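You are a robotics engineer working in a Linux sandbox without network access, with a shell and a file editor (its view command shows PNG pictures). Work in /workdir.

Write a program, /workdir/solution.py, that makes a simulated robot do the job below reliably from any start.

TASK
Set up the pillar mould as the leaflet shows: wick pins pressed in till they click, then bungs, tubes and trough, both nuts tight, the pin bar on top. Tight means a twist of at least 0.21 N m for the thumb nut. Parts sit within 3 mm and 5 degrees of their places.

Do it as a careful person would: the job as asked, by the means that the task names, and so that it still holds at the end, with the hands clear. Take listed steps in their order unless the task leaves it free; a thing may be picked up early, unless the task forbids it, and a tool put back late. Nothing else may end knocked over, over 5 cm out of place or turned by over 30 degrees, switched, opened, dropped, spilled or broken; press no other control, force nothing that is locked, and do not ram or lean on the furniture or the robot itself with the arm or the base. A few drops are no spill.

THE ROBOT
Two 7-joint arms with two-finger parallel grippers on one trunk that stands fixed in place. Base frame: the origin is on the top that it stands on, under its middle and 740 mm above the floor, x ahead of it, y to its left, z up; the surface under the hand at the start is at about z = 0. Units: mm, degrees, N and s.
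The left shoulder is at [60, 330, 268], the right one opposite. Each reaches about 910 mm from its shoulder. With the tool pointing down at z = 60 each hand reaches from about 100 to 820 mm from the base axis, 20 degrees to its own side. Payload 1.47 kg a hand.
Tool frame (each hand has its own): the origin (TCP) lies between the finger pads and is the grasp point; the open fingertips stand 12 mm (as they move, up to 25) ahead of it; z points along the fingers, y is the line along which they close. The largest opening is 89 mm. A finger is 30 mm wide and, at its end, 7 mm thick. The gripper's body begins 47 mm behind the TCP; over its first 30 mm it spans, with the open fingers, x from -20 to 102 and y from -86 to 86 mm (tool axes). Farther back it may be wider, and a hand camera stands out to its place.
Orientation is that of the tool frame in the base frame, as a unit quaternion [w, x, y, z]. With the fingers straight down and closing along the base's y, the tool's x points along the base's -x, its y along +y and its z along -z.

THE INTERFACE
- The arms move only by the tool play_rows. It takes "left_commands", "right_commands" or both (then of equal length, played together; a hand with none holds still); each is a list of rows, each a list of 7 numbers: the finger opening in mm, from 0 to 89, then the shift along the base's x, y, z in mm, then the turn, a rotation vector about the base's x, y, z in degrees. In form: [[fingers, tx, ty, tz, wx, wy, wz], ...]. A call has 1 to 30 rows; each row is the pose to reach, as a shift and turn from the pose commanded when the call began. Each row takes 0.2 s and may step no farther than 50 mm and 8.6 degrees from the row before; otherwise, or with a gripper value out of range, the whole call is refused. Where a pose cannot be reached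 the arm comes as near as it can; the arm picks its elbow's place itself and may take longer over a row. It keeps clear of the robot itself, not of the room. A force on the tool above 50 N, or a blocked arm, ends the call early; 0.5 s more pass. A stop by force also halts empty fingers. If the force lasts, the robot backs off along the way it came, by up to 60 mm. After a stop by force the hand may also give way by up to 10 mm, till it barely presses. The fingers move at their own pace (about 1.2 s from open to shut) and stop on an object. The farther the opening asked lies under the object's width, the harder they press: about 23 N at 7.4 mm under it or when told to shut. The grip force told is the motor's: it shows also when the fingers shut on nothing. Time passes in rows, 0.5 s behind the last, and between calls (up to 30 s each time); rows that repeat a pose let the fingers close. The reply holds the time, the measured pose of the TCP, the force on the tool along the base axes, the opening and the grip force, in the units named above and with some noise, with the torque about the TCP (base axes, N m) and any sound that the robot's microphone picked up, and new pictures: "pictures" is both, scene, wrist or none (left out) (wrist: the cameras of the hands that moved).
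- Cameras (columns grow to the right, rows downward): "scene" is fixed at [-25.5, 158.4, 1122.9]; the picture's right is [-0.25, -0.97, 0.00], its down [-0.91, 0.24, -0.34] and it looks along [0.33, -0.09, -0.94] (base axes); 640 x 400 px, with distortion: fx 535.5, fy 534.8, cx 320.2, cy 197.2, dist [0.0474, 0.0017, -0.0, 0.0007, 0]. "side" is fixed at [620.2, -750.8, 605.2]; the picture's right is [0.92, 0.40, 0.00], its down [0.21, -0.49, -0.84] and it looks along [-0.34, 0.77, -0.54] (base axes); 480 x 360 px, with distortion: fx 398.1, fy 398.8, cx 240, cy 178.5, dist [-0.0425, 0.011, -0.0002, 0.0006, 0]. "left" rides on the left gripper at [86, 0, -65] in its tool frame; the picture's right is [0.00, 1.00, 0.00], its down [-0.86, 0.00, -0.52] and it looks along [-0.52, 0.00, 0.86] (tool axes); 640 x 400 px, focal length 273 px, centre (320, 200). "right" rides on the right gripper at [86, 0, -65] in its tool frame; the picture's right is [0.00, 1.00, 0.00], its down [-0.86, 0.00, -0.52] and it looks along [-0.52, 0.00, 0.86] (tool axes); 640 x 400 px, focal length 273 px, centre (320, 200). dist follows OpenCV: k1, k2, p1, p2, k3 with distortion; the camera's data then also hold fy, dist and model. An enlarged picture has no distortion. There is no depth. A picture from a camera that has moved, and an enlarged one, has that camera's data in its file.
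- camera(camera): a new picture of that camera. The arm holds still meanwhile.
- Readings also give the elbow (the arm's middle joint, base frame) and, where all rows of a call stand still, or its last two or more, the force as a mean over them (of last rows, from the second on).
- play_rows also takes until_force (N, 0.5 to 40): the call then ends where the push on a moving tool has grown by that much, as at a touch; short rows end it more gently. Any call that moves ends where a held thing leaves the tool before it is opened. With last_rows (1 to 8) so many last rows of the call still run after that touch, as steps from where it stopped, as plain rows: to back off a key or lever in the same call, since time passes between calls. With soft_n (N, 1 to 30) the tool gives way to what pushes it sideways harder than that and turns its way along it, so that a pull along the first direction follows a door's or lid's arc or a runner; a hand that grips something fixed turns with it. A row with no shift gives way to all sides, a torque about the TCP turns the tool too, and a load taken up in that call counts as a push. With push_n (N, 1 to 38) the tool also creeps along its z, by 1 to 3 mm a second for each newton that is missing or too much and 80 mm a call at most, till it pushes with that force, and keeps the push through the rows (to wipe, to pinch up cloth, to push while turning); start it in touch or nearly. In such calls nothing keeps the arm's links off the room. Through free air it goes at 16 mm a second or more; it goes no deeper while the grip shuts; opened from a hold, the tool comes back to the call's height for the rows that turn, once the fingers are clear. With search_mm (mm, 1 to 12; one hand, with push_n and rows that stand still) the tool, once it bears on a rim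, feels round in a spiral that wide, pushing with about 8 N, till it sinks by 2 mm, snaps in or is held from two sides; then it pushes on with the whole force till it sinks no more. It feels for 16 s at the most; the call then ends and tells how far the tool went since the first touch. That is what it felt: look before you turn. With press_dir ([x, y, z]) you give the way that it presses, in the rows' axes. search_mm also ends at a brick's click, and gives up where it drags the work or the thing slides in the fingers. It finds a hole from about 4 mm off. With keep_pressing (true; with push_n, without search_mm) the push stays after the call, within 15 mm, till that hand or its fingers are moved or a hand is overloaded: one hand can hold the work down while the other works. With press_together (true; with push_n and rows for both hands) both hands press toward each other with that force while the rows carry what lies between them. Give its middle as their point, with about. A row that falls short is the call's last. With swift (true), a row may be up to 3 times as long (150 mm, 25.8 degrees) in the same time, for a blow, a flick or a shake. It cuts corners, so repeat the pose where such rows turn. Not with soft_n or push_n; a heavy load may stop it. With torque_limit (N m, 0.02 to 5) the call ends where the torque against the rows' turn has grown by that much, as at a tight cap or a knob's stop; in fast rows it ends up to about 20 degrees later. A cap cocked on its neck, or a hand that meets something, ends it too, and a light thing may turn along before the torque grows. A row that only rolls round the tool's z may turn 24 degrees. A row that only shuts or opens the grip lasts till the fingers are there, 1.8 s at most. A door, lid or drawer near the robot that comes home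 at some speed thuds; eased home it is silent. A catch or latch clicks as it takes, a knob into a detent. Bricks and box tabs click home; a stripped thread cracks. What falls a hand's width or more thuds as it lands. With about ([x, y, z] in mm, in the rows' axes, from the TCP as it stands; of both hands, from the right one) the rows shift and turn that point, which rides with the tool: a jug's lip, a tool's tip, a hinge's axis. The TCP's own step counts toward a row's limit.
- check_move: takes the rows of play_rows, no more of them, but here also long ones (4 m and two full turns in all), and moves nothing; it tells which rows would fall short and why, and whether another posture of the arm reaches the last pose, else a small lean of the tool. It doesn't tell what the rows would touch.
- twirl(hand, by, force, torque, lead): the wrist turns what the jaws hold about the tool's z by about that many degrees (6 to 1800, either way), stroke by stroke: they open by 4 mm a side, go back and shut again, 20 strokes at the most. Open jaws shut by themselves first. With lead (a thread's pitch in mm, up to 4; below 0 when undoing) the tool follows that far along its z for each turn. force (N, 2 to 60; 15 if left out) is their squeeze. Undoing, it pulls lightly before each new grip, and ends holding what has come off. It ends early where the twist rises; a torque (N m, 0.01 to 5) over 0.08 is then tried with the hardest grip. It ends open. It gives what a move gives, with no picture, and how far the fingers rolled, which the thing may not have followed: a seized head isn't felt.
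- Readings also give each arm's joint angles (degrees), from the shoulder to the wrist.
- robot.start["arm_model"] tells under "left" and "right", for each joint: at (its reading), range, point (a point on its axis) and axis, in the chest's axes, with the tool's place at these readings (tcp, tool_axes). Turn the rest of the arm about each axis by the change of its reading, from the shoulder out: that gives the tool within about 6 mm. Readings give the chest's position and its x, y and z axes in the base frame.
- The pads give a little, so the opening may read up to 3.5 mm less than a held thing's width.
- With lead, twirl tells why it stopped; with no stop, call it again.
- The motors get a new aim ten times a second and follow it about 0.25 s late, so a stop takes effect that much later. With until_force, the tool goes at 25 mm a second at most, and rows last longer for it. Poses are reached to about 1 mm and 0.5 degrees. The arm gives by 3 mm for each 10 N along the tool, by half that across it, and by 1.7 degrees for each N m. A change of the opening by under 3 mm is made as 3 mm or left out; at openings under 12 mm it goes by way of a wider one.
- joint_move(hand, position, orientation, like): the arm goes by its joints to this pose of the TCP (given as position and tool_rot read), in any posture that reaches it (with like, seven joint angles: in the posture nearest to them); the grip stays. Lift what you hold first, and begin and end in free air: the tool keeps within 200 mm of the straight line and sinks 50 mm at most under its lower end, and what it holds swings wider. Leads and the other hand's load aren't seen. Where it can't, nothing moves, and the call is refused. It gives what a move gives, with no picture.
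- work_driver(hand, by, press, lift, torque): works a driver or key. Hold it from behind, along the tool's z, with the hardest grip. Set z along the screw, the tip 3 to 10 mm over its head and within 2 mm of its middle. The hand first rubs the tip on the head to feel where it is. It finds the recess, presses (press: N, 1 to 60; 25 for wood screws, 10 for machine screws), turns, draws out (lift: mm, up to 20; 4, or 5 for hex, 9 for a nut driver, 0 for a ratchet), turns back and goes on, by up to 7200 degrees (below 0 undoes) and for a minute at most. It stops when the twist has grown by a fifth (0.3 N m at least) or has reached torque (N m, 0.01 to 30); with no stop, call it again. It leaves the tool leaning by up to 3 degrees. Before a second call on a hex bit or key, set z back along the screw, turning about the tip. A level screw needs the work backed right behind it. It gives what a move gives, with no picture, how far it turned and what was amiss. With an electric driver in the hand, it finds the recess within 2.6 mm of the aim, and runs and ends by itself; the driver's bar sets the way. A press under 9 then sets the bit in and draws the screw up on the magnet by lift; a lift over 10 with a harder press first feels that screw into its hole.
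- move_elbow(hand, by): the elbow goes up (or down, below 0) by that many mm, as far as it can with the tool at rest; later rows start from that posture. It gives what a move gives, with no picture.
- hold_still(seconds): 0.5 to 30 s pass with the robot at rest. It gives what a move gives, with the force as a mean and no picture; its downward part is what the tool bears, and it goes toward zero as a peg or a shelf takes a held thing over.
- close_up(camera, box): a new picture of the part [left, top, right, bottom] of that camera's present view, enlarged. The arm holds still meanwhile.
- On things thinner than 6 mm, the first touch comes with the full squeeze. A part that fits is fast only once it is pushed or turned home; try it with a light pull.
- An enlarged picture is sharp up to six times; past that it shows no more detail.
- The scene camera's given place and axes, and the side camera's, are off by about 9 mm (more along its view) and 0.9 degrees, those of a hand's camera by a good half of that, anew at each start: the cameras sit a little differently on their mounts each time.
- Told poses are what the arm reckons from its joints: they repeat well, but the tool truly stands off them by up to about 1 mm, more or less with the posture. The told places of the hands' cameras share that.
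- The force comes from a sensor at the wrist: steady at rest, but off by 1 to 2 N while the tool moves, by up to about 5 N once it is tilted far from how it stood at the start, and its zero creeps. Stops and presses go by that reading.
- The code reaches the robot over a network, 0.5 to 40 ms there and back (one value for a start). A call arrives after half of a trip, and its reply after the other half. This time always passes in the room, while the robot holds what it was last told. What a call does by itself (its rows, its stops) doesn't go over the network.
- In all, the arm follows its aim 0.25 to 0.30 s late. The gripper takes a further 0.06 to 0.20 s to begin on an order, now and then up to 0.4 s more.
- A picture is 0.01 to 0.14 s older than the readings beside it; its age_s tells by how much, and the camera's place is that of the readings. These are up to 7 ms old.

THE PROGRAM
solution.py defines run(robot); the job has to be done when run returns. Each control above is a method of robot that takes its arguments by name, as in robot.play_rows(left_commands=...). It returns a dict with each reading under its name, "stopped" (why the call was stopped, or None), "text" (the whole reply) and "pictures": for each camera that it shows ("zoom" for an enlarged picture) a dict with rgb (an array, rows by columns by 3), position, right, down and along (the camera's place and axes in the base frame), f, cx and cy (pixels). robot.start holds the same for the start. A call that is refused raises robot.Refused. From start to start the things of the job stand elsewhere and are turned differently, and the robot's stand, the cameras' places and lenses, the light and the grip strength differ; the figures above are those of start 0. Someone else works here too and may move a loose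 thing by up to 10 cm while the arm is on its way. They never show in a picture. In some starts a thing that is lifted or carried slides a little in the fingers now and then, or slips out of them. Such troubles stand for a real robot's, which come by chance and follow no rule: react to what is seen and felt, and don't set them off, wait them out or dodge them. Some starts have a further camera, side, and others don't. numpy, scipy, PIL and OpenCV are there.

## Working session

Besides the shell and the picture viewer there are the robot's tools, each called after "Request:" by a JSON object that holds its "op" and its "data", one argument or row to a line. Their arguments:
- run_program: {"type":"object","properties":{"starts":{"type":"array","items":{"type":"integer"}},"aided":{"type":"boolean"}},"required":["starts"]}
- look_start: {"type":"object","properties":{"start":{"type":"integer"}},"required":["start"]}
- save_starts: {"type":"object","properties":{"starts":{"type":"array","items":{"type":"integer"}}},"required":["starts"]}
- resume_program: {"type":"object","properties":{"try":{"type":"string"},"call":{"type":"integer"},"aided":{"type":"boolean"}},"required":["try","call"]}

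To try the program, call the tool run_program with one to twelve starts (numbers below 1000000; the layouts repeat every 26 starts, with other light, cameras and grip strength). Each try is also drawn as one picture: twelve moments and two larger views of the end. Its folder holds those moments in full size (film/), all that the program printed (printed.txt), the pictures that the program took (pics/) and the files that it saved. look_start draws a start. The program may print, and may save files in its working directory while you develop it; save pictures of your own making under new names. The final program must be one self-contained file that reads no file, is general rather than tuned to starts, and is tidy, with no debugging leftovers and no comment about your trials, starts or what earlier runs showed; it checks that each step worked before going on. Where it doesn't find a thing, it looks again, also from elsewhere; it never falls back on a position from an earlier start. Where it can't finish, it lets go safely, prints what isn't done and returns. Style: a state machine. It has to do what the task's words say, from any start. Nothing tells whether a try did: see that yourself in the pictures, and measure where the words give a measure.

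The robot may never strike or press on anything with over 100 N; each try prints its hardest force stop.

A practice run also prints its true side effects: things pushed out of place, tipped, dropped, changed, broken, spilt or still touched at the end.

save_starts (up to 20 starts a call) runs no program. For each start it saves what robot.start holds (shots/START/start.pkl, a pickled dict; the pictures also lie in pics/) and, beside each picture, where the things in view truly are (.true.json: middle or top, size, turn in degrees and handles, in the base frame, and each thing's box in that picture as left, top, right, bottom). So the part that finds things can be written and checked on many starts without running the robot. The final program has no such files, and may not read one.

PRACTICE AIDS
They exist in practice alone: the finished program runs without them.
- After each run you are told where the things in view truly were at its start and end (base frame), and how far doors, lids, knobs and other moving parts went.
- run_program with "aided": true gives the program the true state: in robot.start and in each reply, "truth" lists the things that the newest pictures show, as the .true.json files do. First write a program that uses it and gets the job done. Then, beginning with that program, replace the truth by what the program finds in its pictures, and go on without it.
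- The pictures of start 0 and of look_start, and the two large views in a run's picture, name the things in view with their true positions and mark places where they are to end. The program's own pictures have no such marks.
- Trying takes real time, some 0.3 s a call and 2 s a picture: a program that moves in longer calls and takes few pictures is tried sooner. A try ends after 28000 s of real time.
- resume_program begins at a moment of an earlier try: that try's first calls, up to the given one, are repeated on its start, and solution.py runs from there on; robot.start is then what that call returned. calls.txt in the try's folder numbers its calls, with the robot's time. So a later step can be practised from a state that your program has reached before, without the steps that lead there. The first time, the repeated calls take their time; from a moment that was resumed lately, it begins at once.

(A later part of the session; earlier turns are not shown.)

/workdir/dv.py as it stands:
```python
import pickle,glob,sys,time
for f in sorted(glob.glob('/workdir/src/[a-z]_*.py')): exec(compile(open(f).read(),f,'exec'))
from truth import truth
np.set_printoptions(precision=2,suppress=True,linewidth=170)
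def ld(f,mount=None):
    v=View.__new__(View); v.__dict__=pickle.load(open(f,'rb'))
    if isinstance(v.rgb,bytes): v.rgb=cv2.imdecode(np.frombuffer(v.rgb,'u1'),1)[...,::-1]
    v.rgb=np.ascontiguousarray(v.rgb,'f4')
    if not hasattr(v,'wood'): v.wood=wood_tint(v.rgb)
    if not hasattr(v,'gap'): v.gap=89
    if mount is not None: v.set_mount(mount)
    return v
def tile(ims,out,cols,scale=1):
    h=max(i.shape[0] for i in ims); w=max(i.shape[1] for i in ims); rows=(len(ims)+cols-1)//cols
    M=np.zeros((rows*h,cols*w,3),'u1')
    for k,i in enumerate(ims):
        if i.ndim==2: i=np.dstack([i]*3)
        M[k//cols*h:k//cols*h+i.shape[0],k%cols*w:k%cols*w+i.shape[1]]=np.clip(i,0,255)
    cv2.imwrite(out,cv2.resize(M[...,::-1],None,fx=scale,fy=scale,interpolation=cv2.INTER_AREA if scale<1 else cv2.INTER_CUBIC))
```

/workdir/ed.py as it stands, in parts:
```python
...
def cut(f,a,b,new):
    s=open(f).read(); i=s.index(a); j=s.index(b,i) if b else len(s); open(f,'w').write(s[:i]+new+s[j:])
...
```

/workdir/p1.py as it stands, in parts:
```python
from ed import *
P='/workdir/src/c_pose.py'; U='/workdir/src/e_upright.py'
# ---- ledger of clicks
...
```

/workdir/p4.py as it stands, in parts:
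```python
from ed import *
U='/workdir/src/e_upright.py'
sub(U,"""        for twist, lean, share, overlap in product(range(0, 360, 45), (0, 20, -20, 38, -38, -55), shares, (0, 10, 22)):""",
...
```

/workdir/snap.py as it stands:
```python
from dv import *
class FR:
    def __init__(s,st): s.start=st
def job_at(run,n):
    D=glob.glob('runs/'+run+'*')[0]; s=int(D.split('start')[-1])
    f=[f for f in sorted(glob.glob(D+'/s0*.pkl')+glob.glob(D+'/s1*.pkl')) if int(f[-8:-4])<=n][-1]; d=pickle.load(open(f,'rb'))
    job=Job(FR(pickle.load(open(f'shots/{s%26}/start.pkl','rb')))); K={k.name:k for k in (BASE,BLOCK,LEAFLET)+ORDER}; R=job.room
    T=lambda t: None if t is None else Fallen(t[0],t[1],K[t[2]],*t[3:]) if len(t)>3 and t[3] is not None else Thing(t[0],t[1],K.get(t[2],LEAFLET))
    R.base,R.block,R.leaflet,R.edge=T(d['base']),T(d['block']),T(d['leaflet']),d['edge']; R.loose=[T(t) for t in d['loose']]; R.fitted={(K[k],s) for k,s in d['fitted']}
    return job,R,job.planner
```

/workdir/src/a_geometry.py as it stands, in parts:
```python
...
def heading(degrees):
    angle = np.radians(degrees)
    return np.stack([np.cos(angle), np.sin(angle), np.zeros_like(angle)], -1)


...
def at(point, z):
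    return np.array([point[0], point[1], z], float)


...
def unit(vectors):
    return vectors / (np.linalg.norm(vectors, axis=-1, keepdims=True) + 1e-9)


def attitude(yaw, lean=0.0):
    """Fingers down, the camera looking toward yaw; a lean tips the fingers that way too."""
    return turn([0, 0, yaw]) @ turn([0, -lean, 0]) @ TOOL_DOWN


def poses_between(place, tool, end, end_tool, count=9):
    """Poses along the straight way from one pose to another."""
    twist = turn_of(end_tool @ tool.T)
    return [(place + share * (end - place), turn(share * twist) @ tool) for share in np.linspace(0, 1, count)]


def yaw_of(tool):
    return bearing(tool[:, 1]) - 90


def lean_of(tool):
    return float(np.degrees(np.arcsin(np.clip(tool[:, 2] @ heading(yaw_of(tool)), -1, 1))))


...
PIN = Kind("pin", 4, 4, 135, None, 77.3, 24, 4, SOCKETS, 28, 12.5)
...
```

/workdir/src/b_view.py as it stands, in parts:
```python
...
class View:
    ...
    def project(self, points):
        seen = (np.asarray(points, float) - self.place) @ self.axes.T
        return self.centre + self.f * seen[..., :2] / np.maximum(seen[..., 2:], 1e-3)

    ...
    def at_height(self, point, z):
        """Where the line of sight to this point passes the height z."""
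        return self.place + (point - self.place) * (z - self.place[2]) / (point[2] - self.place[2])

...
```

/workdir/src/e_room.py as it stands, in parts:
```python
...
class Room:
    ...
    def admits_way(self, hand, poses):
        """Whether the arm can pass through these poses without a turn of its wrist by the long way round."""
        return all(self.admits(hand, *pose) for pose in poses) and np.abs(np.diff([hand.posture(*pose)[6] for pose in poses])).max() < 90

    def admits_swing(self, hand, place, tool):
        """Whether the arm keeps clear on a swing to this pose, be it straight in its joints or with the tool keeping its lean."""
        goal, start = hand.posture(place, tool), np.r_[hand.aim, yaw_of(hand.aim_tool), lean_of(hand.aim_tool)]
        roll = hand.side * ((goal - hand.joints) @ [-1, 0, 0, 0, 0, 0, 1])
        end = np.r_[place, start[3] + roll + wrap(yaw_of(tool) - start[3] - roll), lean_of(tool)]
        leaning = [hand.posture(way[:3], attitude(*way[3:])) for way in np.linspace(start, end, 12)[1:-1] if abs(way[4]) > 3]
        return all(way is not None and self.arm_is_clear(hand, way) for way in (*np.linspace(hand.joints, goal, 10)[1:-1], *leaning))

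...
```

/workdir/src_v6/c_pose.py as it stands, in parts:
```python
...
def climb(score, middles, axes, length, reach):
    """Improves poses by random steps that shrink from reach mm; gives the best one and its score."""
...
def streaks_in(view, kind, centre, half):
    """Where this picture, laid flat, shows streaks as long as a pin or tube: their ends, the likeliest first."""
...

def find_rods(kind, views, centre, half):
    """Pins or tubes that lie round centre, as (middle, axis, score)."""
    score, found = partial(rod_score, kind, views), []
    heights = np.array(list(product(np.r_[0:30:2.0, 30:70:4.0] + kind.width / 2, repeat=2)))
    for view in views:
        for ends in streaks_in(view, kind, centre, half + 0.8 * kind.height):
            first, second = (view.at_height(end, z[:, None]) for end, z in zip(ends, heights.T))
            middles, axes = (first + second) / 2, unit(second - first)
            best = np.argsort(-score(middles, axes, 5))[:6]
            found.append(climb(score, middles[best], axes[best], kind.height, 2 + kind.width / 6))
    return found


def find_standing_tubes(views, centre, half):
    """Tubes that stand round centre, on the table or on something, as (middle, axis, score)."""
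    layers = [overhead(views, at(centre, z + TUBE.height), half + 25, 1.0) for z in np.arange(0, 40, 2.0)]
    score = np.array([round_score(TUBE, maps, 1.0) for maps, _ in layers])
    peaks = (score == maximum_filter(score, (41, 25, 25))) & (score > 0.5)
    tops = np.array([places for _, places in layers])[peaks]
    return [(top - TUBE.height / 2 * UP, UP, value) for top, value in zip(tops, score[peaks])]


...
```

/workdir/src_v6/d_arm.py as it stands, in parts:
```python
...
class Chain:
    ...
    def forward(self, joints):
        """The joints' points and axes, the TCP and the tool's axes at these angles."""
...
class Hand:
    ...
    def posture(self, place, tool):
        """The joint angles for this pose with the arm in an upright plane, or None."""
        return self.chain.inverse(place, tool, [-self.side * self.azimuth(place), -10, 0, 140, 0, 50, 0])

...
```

```bash
cd /workdir; cat > t63.py <<'E'
from snap import *
J,R,P=job_at('058_start134',300); hand=J.left
a=np.array([7,-19,-4,127,14,98,-150.]); b=np.array([59,2,5,107,-25,89,128.])
_,_,p0,t0=hand.chain.forward(a); _,_,p1,t1=hand.chain.forward(b)
hand.aim,hand.aim_tool,hand.joints=p0,t0,a
print(p0,yaw_of(t0),lean_of(t0),p1,yaw_of(t1),lean_of(t1))
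print('swing',R.admits_swing(hand,p1,t1),'way',R.admits_way(hand,poses_between(p0,t0,p1,t1)))
angle=-20; pn,tn=at(hand.shoulder+330*heading(angle),305),attitude(angle+180)
print('neutral',R.admits_swing(hand,pn,tn),hand.posture(pn,tn))
hand.aim,hand.aim_tool,hand.joints=pn,tn,hand.posture(pn,tn)
print('onward',R.admits_swing(hand,p1,t1))
E
timeout 100 python3 t63.py; sed -n '/^228 /,/^238 /p' runs/058_start134/spy.txt | cut -c1-260;  sed -n '/^468 /,/^475 /p' runs/058_start134/spy.txt | cut -c1-260; sed -n '/^167 /,/^176 /p' runs/058_start131/spy.txt | cut -c1-260
```

```text
[322.42 253.84 283.21] 27.763190599685004 -30.130284795840275 [335.2    2.37 283.96] -120.48275018742132 -30.251608704169158
swing False way False
neutral True [ 19.99 -29.2   -0.   131.54   0.    77.67  -0.01]
onward True
228 play_r l until=3 t421.8 [184.4, 206.7, 109.7] F[-0.2, -0.1, -0.2] T[0.03, -0.03, 0.02] g23.9 J[15, -35, 4, 169, 24, 70, -149]
229 play_r l t423.3 [184.3, 206.7, 109.6] F[-0.2, -0.1, -0.3] T[0.04, -0.03, 0.02] g3.9 J[15, -35, 4, 169, 24, 70, -149]
   # > grasp -> lift
230 play_r l t425.4 [184.3, 206.5, 181.6] F[-0.7, -0.3, -0.6] T[0.05, -0.07, 0.01] g3.9 J[13, -44, 3, 162, 22, 86, -144]
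231 play_r l t426.5 [238.2, 233.8, 285.2] F[0.0, -0.2, -0.3] T[0.05, 0.0, 0.01] g3.9 J[10, -36, -2, 140, 16, 101, -144]
   # hold [-48.1   0.   91.8] 30.49
   # > lift -> carry
232 play_r l t428.4 [315.9, 191.3, 284.9] F[-0.3, 0.2, -0.5] T[0.0, -0.01, 0.03] g3.9 J[13, -19, 0, 127, 19, 96, -142]
233 joint_ l t431.2 [330.5, 152.5, 272.5] F[-0.9, 0.1, -0.4] T[0.01, -0.14, 0.1] g3.9 J[31, -46, -11, 154, 20, 56, -65] ['the left forearm leant on something, up to 45 N', 'stopped (left hand): the arm was blocked (forearm on something outside); the commanded 
234 joint_ l t433.9 [370.2, 217.7, 304.6] F[-0.7, 0.1, 0.0] T[0.01, -0.13, 0.0] g3.9 J[19, -29, 1, 132, 0, 78, 0]
235 hold_s r secon=0.5 t435.0 [190.6, -686.5, 380.2] F[0.6, 0.7, 0.7] T[-0.1, 0.07, -0.01] g69.9 J[-71, -18, 1, 110, 0, 88, 0]
236 joint_ l t438.2 [334.5, 4.3, 284.3] F[-0.1, 0.6, 0.6] T[-0.11, 0.0, -0.03] g3.9 J[59, 2, 5, 107, -25, 89, 128]
237 hold_s r secon=0.5 t439.2 [190.6, -686.6, 380.1] F[0.5, 0.5, 0.7] T[-0.07, 0.06, -0.01] g69.9 J[-71, -18, 1, 110, 0, 88, 0]
238 play_r l until=4.0 t443.5 [335.1, 4.0, 189.9] F[-0.1, 0.5, 1.1] T[-0.12, 0.01, -0.03] g3.9 J[58, 6, 5, 117, -26, 76, 134]
468 play_r l t832.1 [310.5, 328.7, 35.8] F[-0.1, 0.6, 0.6] T[-0.12, 0.01, -0.02] g42.1 J[30, -12, -12, 169, -58, 40, 143]
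469 play_r l t832.8 [309.6, 329.1, 65.6] F[0.2, 0.9, 0.3] T[-0.12, 0.05, -0.01] g42.1 J[31, -21, -12, 170, -51, 46, 136]
470 play_r l t834.7 [277.0, 205.8, 285.0] F[0.0, 0.5, 0.8] T[-0.12, 0.02, -0.02] g42.1 J[47, -34, 5, 139, -21, 92, 128]
   # > set_down -> choose
   # PLAN bung 100.0 left (311.6 332.8 0 -45.0) lean 0.0 yaw 180 120 room 14.0 spot None real 1327 Plan end 0 low None
   # > choose -> approach
471 play_r l t835.7 [303.5, 191.5, 285.2] F[-0.1, 0.9, 0.4] T[-0.16, 0.0, -0.04] g42.1 J[45, -28, 4, 135, -22, 90, 128]
472 joint_ l t838.9 [341.3, 332.8, 284.6] F[-0.1, 0.2, -0.1] T[-0.02, -0.01, 0.02] g42.1 J[-1, -39, 0, 142, 0, 78, -1]
473 hold_s r secon=0.5 t839.9 [190.3, -687.2, 380.4] F[0.1, 0.2, 0.5] T[-0.02, 0.0, -0.01] g42.1 J[-71, -18, 1, 110, 0, 88, -1]
474 play_r l t840.6 [311.1, 332.4, 285.0] F[-0.6, 0.4, -0.1] T[-0.04, -0.08, 0.02] g42.1 J[-1, -46, 0, 145, 0, 81, -1]
475 play_r l t841.5 [311.6, 332.6, 284.7] F[-0.6, 0.3, 0.1] T[-0.03, -0.09, 0.02] g42.1 J[-1, -46, 0, 145, 0, 81, -1]
167 play_r l t297.4 [156.4, 224.5, 109.3] F[0.0, -0.1, -1.5] T[0.15, 0.11, -0.05] g4.1 J[21, -37, 3, 170, 17, 75, -158]
   # > grasp -> lift
168 play_r l t299.6 [156.0, 225.1, 181.1] F[-0.2, -0.6, -1.5] T[0.07, 0.08, -0.04] g4.1 J[21, -46, 1, 162, 15, 91, -154]
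169 play_r l t300.9 [216.3, 232.5, 285.4] F[0.0, -0.7, -1.2] T[0.09, 0.08, -0.04] g4.1 J[20, -36, -3, 139, 11, 104, -155]
   # hold [-48.1  -0.   91.5] 74.66
   # > lift -> carry
170 play_r l t303.0 [291.5, 184.3, 285.4] F[-0.2, -0.7, -1.3] T[0.09, 0.07, -0.05] g4.1 J[22, -18, -2, 126, 13, 99, -154]
171 joint_ l t305.8 [344.5, 117.1, 265.4] F[-0.2, -0.5, -0.6] T[0.04, -0.02, 0.01] g4.1 J[42, -37, -17, 149, 20, 53, -70] ['the left forearm leant on something, up to 49 N', 'stopped (left hand): the arm was blocked (forearm on something outside); the commande
172 check_ l
173 play_r l t309.3 [334.4, -75.7, 286.0] F[-0.3, 0.7, 0.5] T[-0.08, 0.02, -0.06] g4.1 J[-25, -30, 81, 115, 1, 61, 72] ['the left forearm leant on something, up to 7 N']
174 play_r l until=4.0 t314.9 [333.6, -76.8, 189.7] F[-0.8, 0.5, 0.7] T[-0.07, -0.03, -0.06] g4.1 J[-34, -33, 94, 124, 5, 48, 76]
175 close_ l
   # marks 175 r5.3 -50:-0.9,0.3 0:-0.8,0.2 100:-0.6,0.1
   # > carry -> insert
176 play_r l t315.7 [332.2, -76.4, 190.6] F[-0.4, 0.5, 0.6] T[-0.06, 0.01, -0.06] g4.1 J[-34, -33, 93, 124, 5, 48, 76]
```

```bash
cd /workdir; cp -r src src_v7; cat > e3.py <<'E'
from ed import *
P='/workdir/src/c_pose.py'; U='/workdir/src/e_upright.py'
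cut(P,'def find_rods(','def find_standing_tubes(','''def steep_poses(streaks):
    """Poses of a steeply leaning pin on the lines where the streaks of two pictures cross, as middles and axes."""
    middles, axes = [], []
    for (view, ends), (other, other_ends) in combinations(streaks, 2):
        normal, rays = np.cross(*(other_ends - other.place)), ends - view.place
        first, second = view.place + rays * ((other.place - view.place) @ normal / (rays @ normal + 1e-9))[:, None]
        axis = unit(second - first) * np.sign(second[2] - first[2])
        for foot in range(2, 32, 4) if other is not view and 0.35 < axis[2] < 0.99 else ():
            middles.append(first + ((foot - first[2]) / axis[2] + PIN.height / 2) * axis)
            axes.append(axis)
    return np.array(middles), np.array(axes)


def find_rods(kind, views, centre, half):
    """Pins or tubes that lie or lean round centre, as (middle, axis, score)."""
    score, found = partial(rod_score, kind, views), []
    heights = np.array(list(product(np.r_[0:30:2.0, 30:70:4.0] + kind.width / 2, repeat=2)))
    streaks = [(view, ends) for view in views for ends in streaks_in(view, kind, centre, half + 0.8 * kind.height)]
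    guesses = [steep_poses(streaks)] * (kind is PIN)
    for view, ends in streaks:
        first, second = (view.at_height(end, z[:, None]) for end, z in zip(ends, heights.T))
        guesses.append(((first + second) / 2, unit(second - first)))
    for middles, axes in (guess for guess in guesses if len(guess[0])):
        best = np.argsort(-score(middles, axes, 5))[:6]
        found.append(climb(score, middles[best], axes[best], kind.height, 2 + kind.width / 6))
    return found


''')
E
python3 e3.py; cat > t64.py <<'E'
from snap import *
D='runs/058_start145/'
J,R,P=job_at('058_start145',122)
V=[ld(D+f'v{n:04d}.pkl') for n in (116,119,122)]
print([t.centre for t in R.loose if t.kind is PIN], R.base.centre,R.base.yaw, R.fitted)
import re
print([l for l in open(D+'spy.txt') if 'locate' in l][:6])
c=np.array(eval(sys.argv[1]),float)
streaks=[(view, ends) for view in V for ends in streaks_in(view, PIN, c, 130 + 0.8 * 135)]
ims=[]
for v in V:
    im=np.ascontiguousarray(v.rgb.copy())
    for w,e in streaks:
        if w is v: p=v.project(e).astype(int); cv2.circle(im,tuple(map(int,p[0])),4,(255,0,0),1); cv2.circle(im,tuple(map(int,p[1])),4,(255,0,0),1); cv2.line(im,tuple(map(int,p[0]+3)),tuple(map(int,p[1]+3)),(0,0,255),1)
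    ims.append(im)
tile(ims,'m.png',2)
t=time.time()
for m,a,s in sorted(find_rods(PIN,V,c,130),key=lambda o:-o[2])[:5]: print(m,a,round(s,2))
print(time.time()-t)
E
sed -n '/^105 /,/^123 /p' runs/058_start145/spy.txt | cut -c1-200 | grep -v hold_s
```

```text
105 play_r r t168.8 [339.1, -224.6, 284.5] F[0.0, 0.5, -0.2] T[-0.07, 0.0, -0.01] g24.0 J[21, -34, -1, 138, 1, 78, -40]
   # > let_go -> choose
   # PLAN pin -100.0 right (147.5 26.8 6 102.5) lean 0.0 yaw 252 240 room 14.0 spot None real 319 Plan end 0 low None
   # > choose -> reseat
106 play_r r t169.6 [339.4, -221.3, 285.6] F[0.1, 0.5, -0.2] T[-0.07, 0.01, 0.0] g24.0 J[21, -36, 0, 139, 0, 76, -39]
107 play_r r t170.9 [339.4, -221.3, 285.6] F[0.1, 0.5, -0.3] T[-0.09, 0.02, -0.01] g34.1 J[21, -36, 0, 139, 0, 76, -39]
108 play_r r until=4.0 t175.5 [339.5, -221.3, 185.0] F[0.1, 0.3, 0.0] T[-0.05, 0.01, 0.0] g34.1 J[21, -32, 0, 153, 0, 58, -39]
109 play_r r until=3 t180.9 [339.5, -221.9, 114.7] F[0.0, 0.6, 0.0] T[-0.08, -0.01, 0.0] g34.1 J[21, -23, 0, 160, 0, 43, -39]
110 play_r r t182.5 [339.5, -221.9, 114.7] F[0.0, 0.5, -0.1] T[-0.09, 0.0, 0.0] g0.0 J[21, -23, 0, 160, 0, 43, -39]
111 play_r r t183.8 [339.5, -221.9, 114.6] F[0.0, 0.8, -0.2] T[-0.11, 0.0, 0.0] g24.0 J[21, -23, 0, 160, 0, 43, -39]
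   # NOTE reseat -100.0 hunt
   # > reseat -> hunt
112 play_r r t185.9 [338.9, -222.4, 284.6] F[-0.2, 0.5, -0.9] T[-0.09, -0.03, 0.0] g24.0 J[21, -36, 0, 139, 0, 76, -39]
113 joint_ r t188.6 [396.2, -315.7, 285.2] F[-0.1, 0.6, -0.1] T[-0.09, -0.01, 0.0] g24.0 J[1, -28, 1, 134, 1, 74, 61]
115 play_r r t191.2 [396.0, -315.6, 285.1] F[-0.1, 0.7, -0.2] T[-0.11, -0.01, 0.0] g70.1 J[1, -28, 1, 134, 0, 74, 61]
116 close_ r
117 joint_ r t193.2 [441.9, -181.1, 284.6] F[-0.1, 0.4, -0.2] T[-0.06, -0.01, 0.0] g70.1 J[19, -13, 2, 121, 0, 72, 0]
119 close_ r
120 joint_ r t196.3 [317.3, -114.0, 284.9] F[0.5, 0.4, -0.2] T[-0.07, 0.08, 0.0] g70.1 J[40, -28, 0, 134, 0, 74, -62]
122 close_ r
   #  locate pin [116, 119, 122] 200,-200,16/89 199,-94,14/92 202,-173,18/86
123 joint_ r t215.9 [463.4, -309.9, 284.7] F[-0.3, 0.5, -0.3] T[-0.08, -0.05, -0.01] g70.1 J[0, -14, 3, 123, 1, 72, 129]
```

```bash
cd /workdir; timeout 120 python3 t64.py "[339.5,-221.9,12]"
```

```text
[array([138.83,  65.85,   6.  ]), array([130.18, 104.9 ,   6.  ]), array([121.52, 143.95,   6.  ]), array([112.86, 183.  ,   6.  ])] [ 339.51 -121.43    0.  ] 89.90098892978801 set()
['   #  locate pin [116, 119, 122] 200,-200,16/89 199,-94,14/92 202,-173,18/86\n', '   #  locate pin [125, 128, 131] 528,-296,31/89 528,-235,31/90 528,-77,24/73\n', '   #  locate pin [134, 137, 140] 530,-74,25/74 533,-57,30/72\n', '   #  locate pin [143, 146, 149] 200,-200,14/89 201,-84,14/90 294,-7,11/91\n', '   # NOTE locate pin [152, 155, 158] 201,-86,14/90\n', '   #  locate pin [162, 166, 170] 200,-197,14/91 223,-161,66/92 223,-102,66/90\n']
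[ 200.04 -200.29   15.15] [0.01 1.   0.  ] 0.83
[ 200.03 -200.2    15.26] [0.01 1.   0.01] 0.83
[ 202.47 -203.02   17.71] [0.08 0.99 0.09] 0.8
[199.16 -84.61  13.44] [-0.04  1.   -0.06] 0.74
[199.13 -93.56  13.5 ] [-0.03  1.   -0.04] 0.73
15.907363414764404
```

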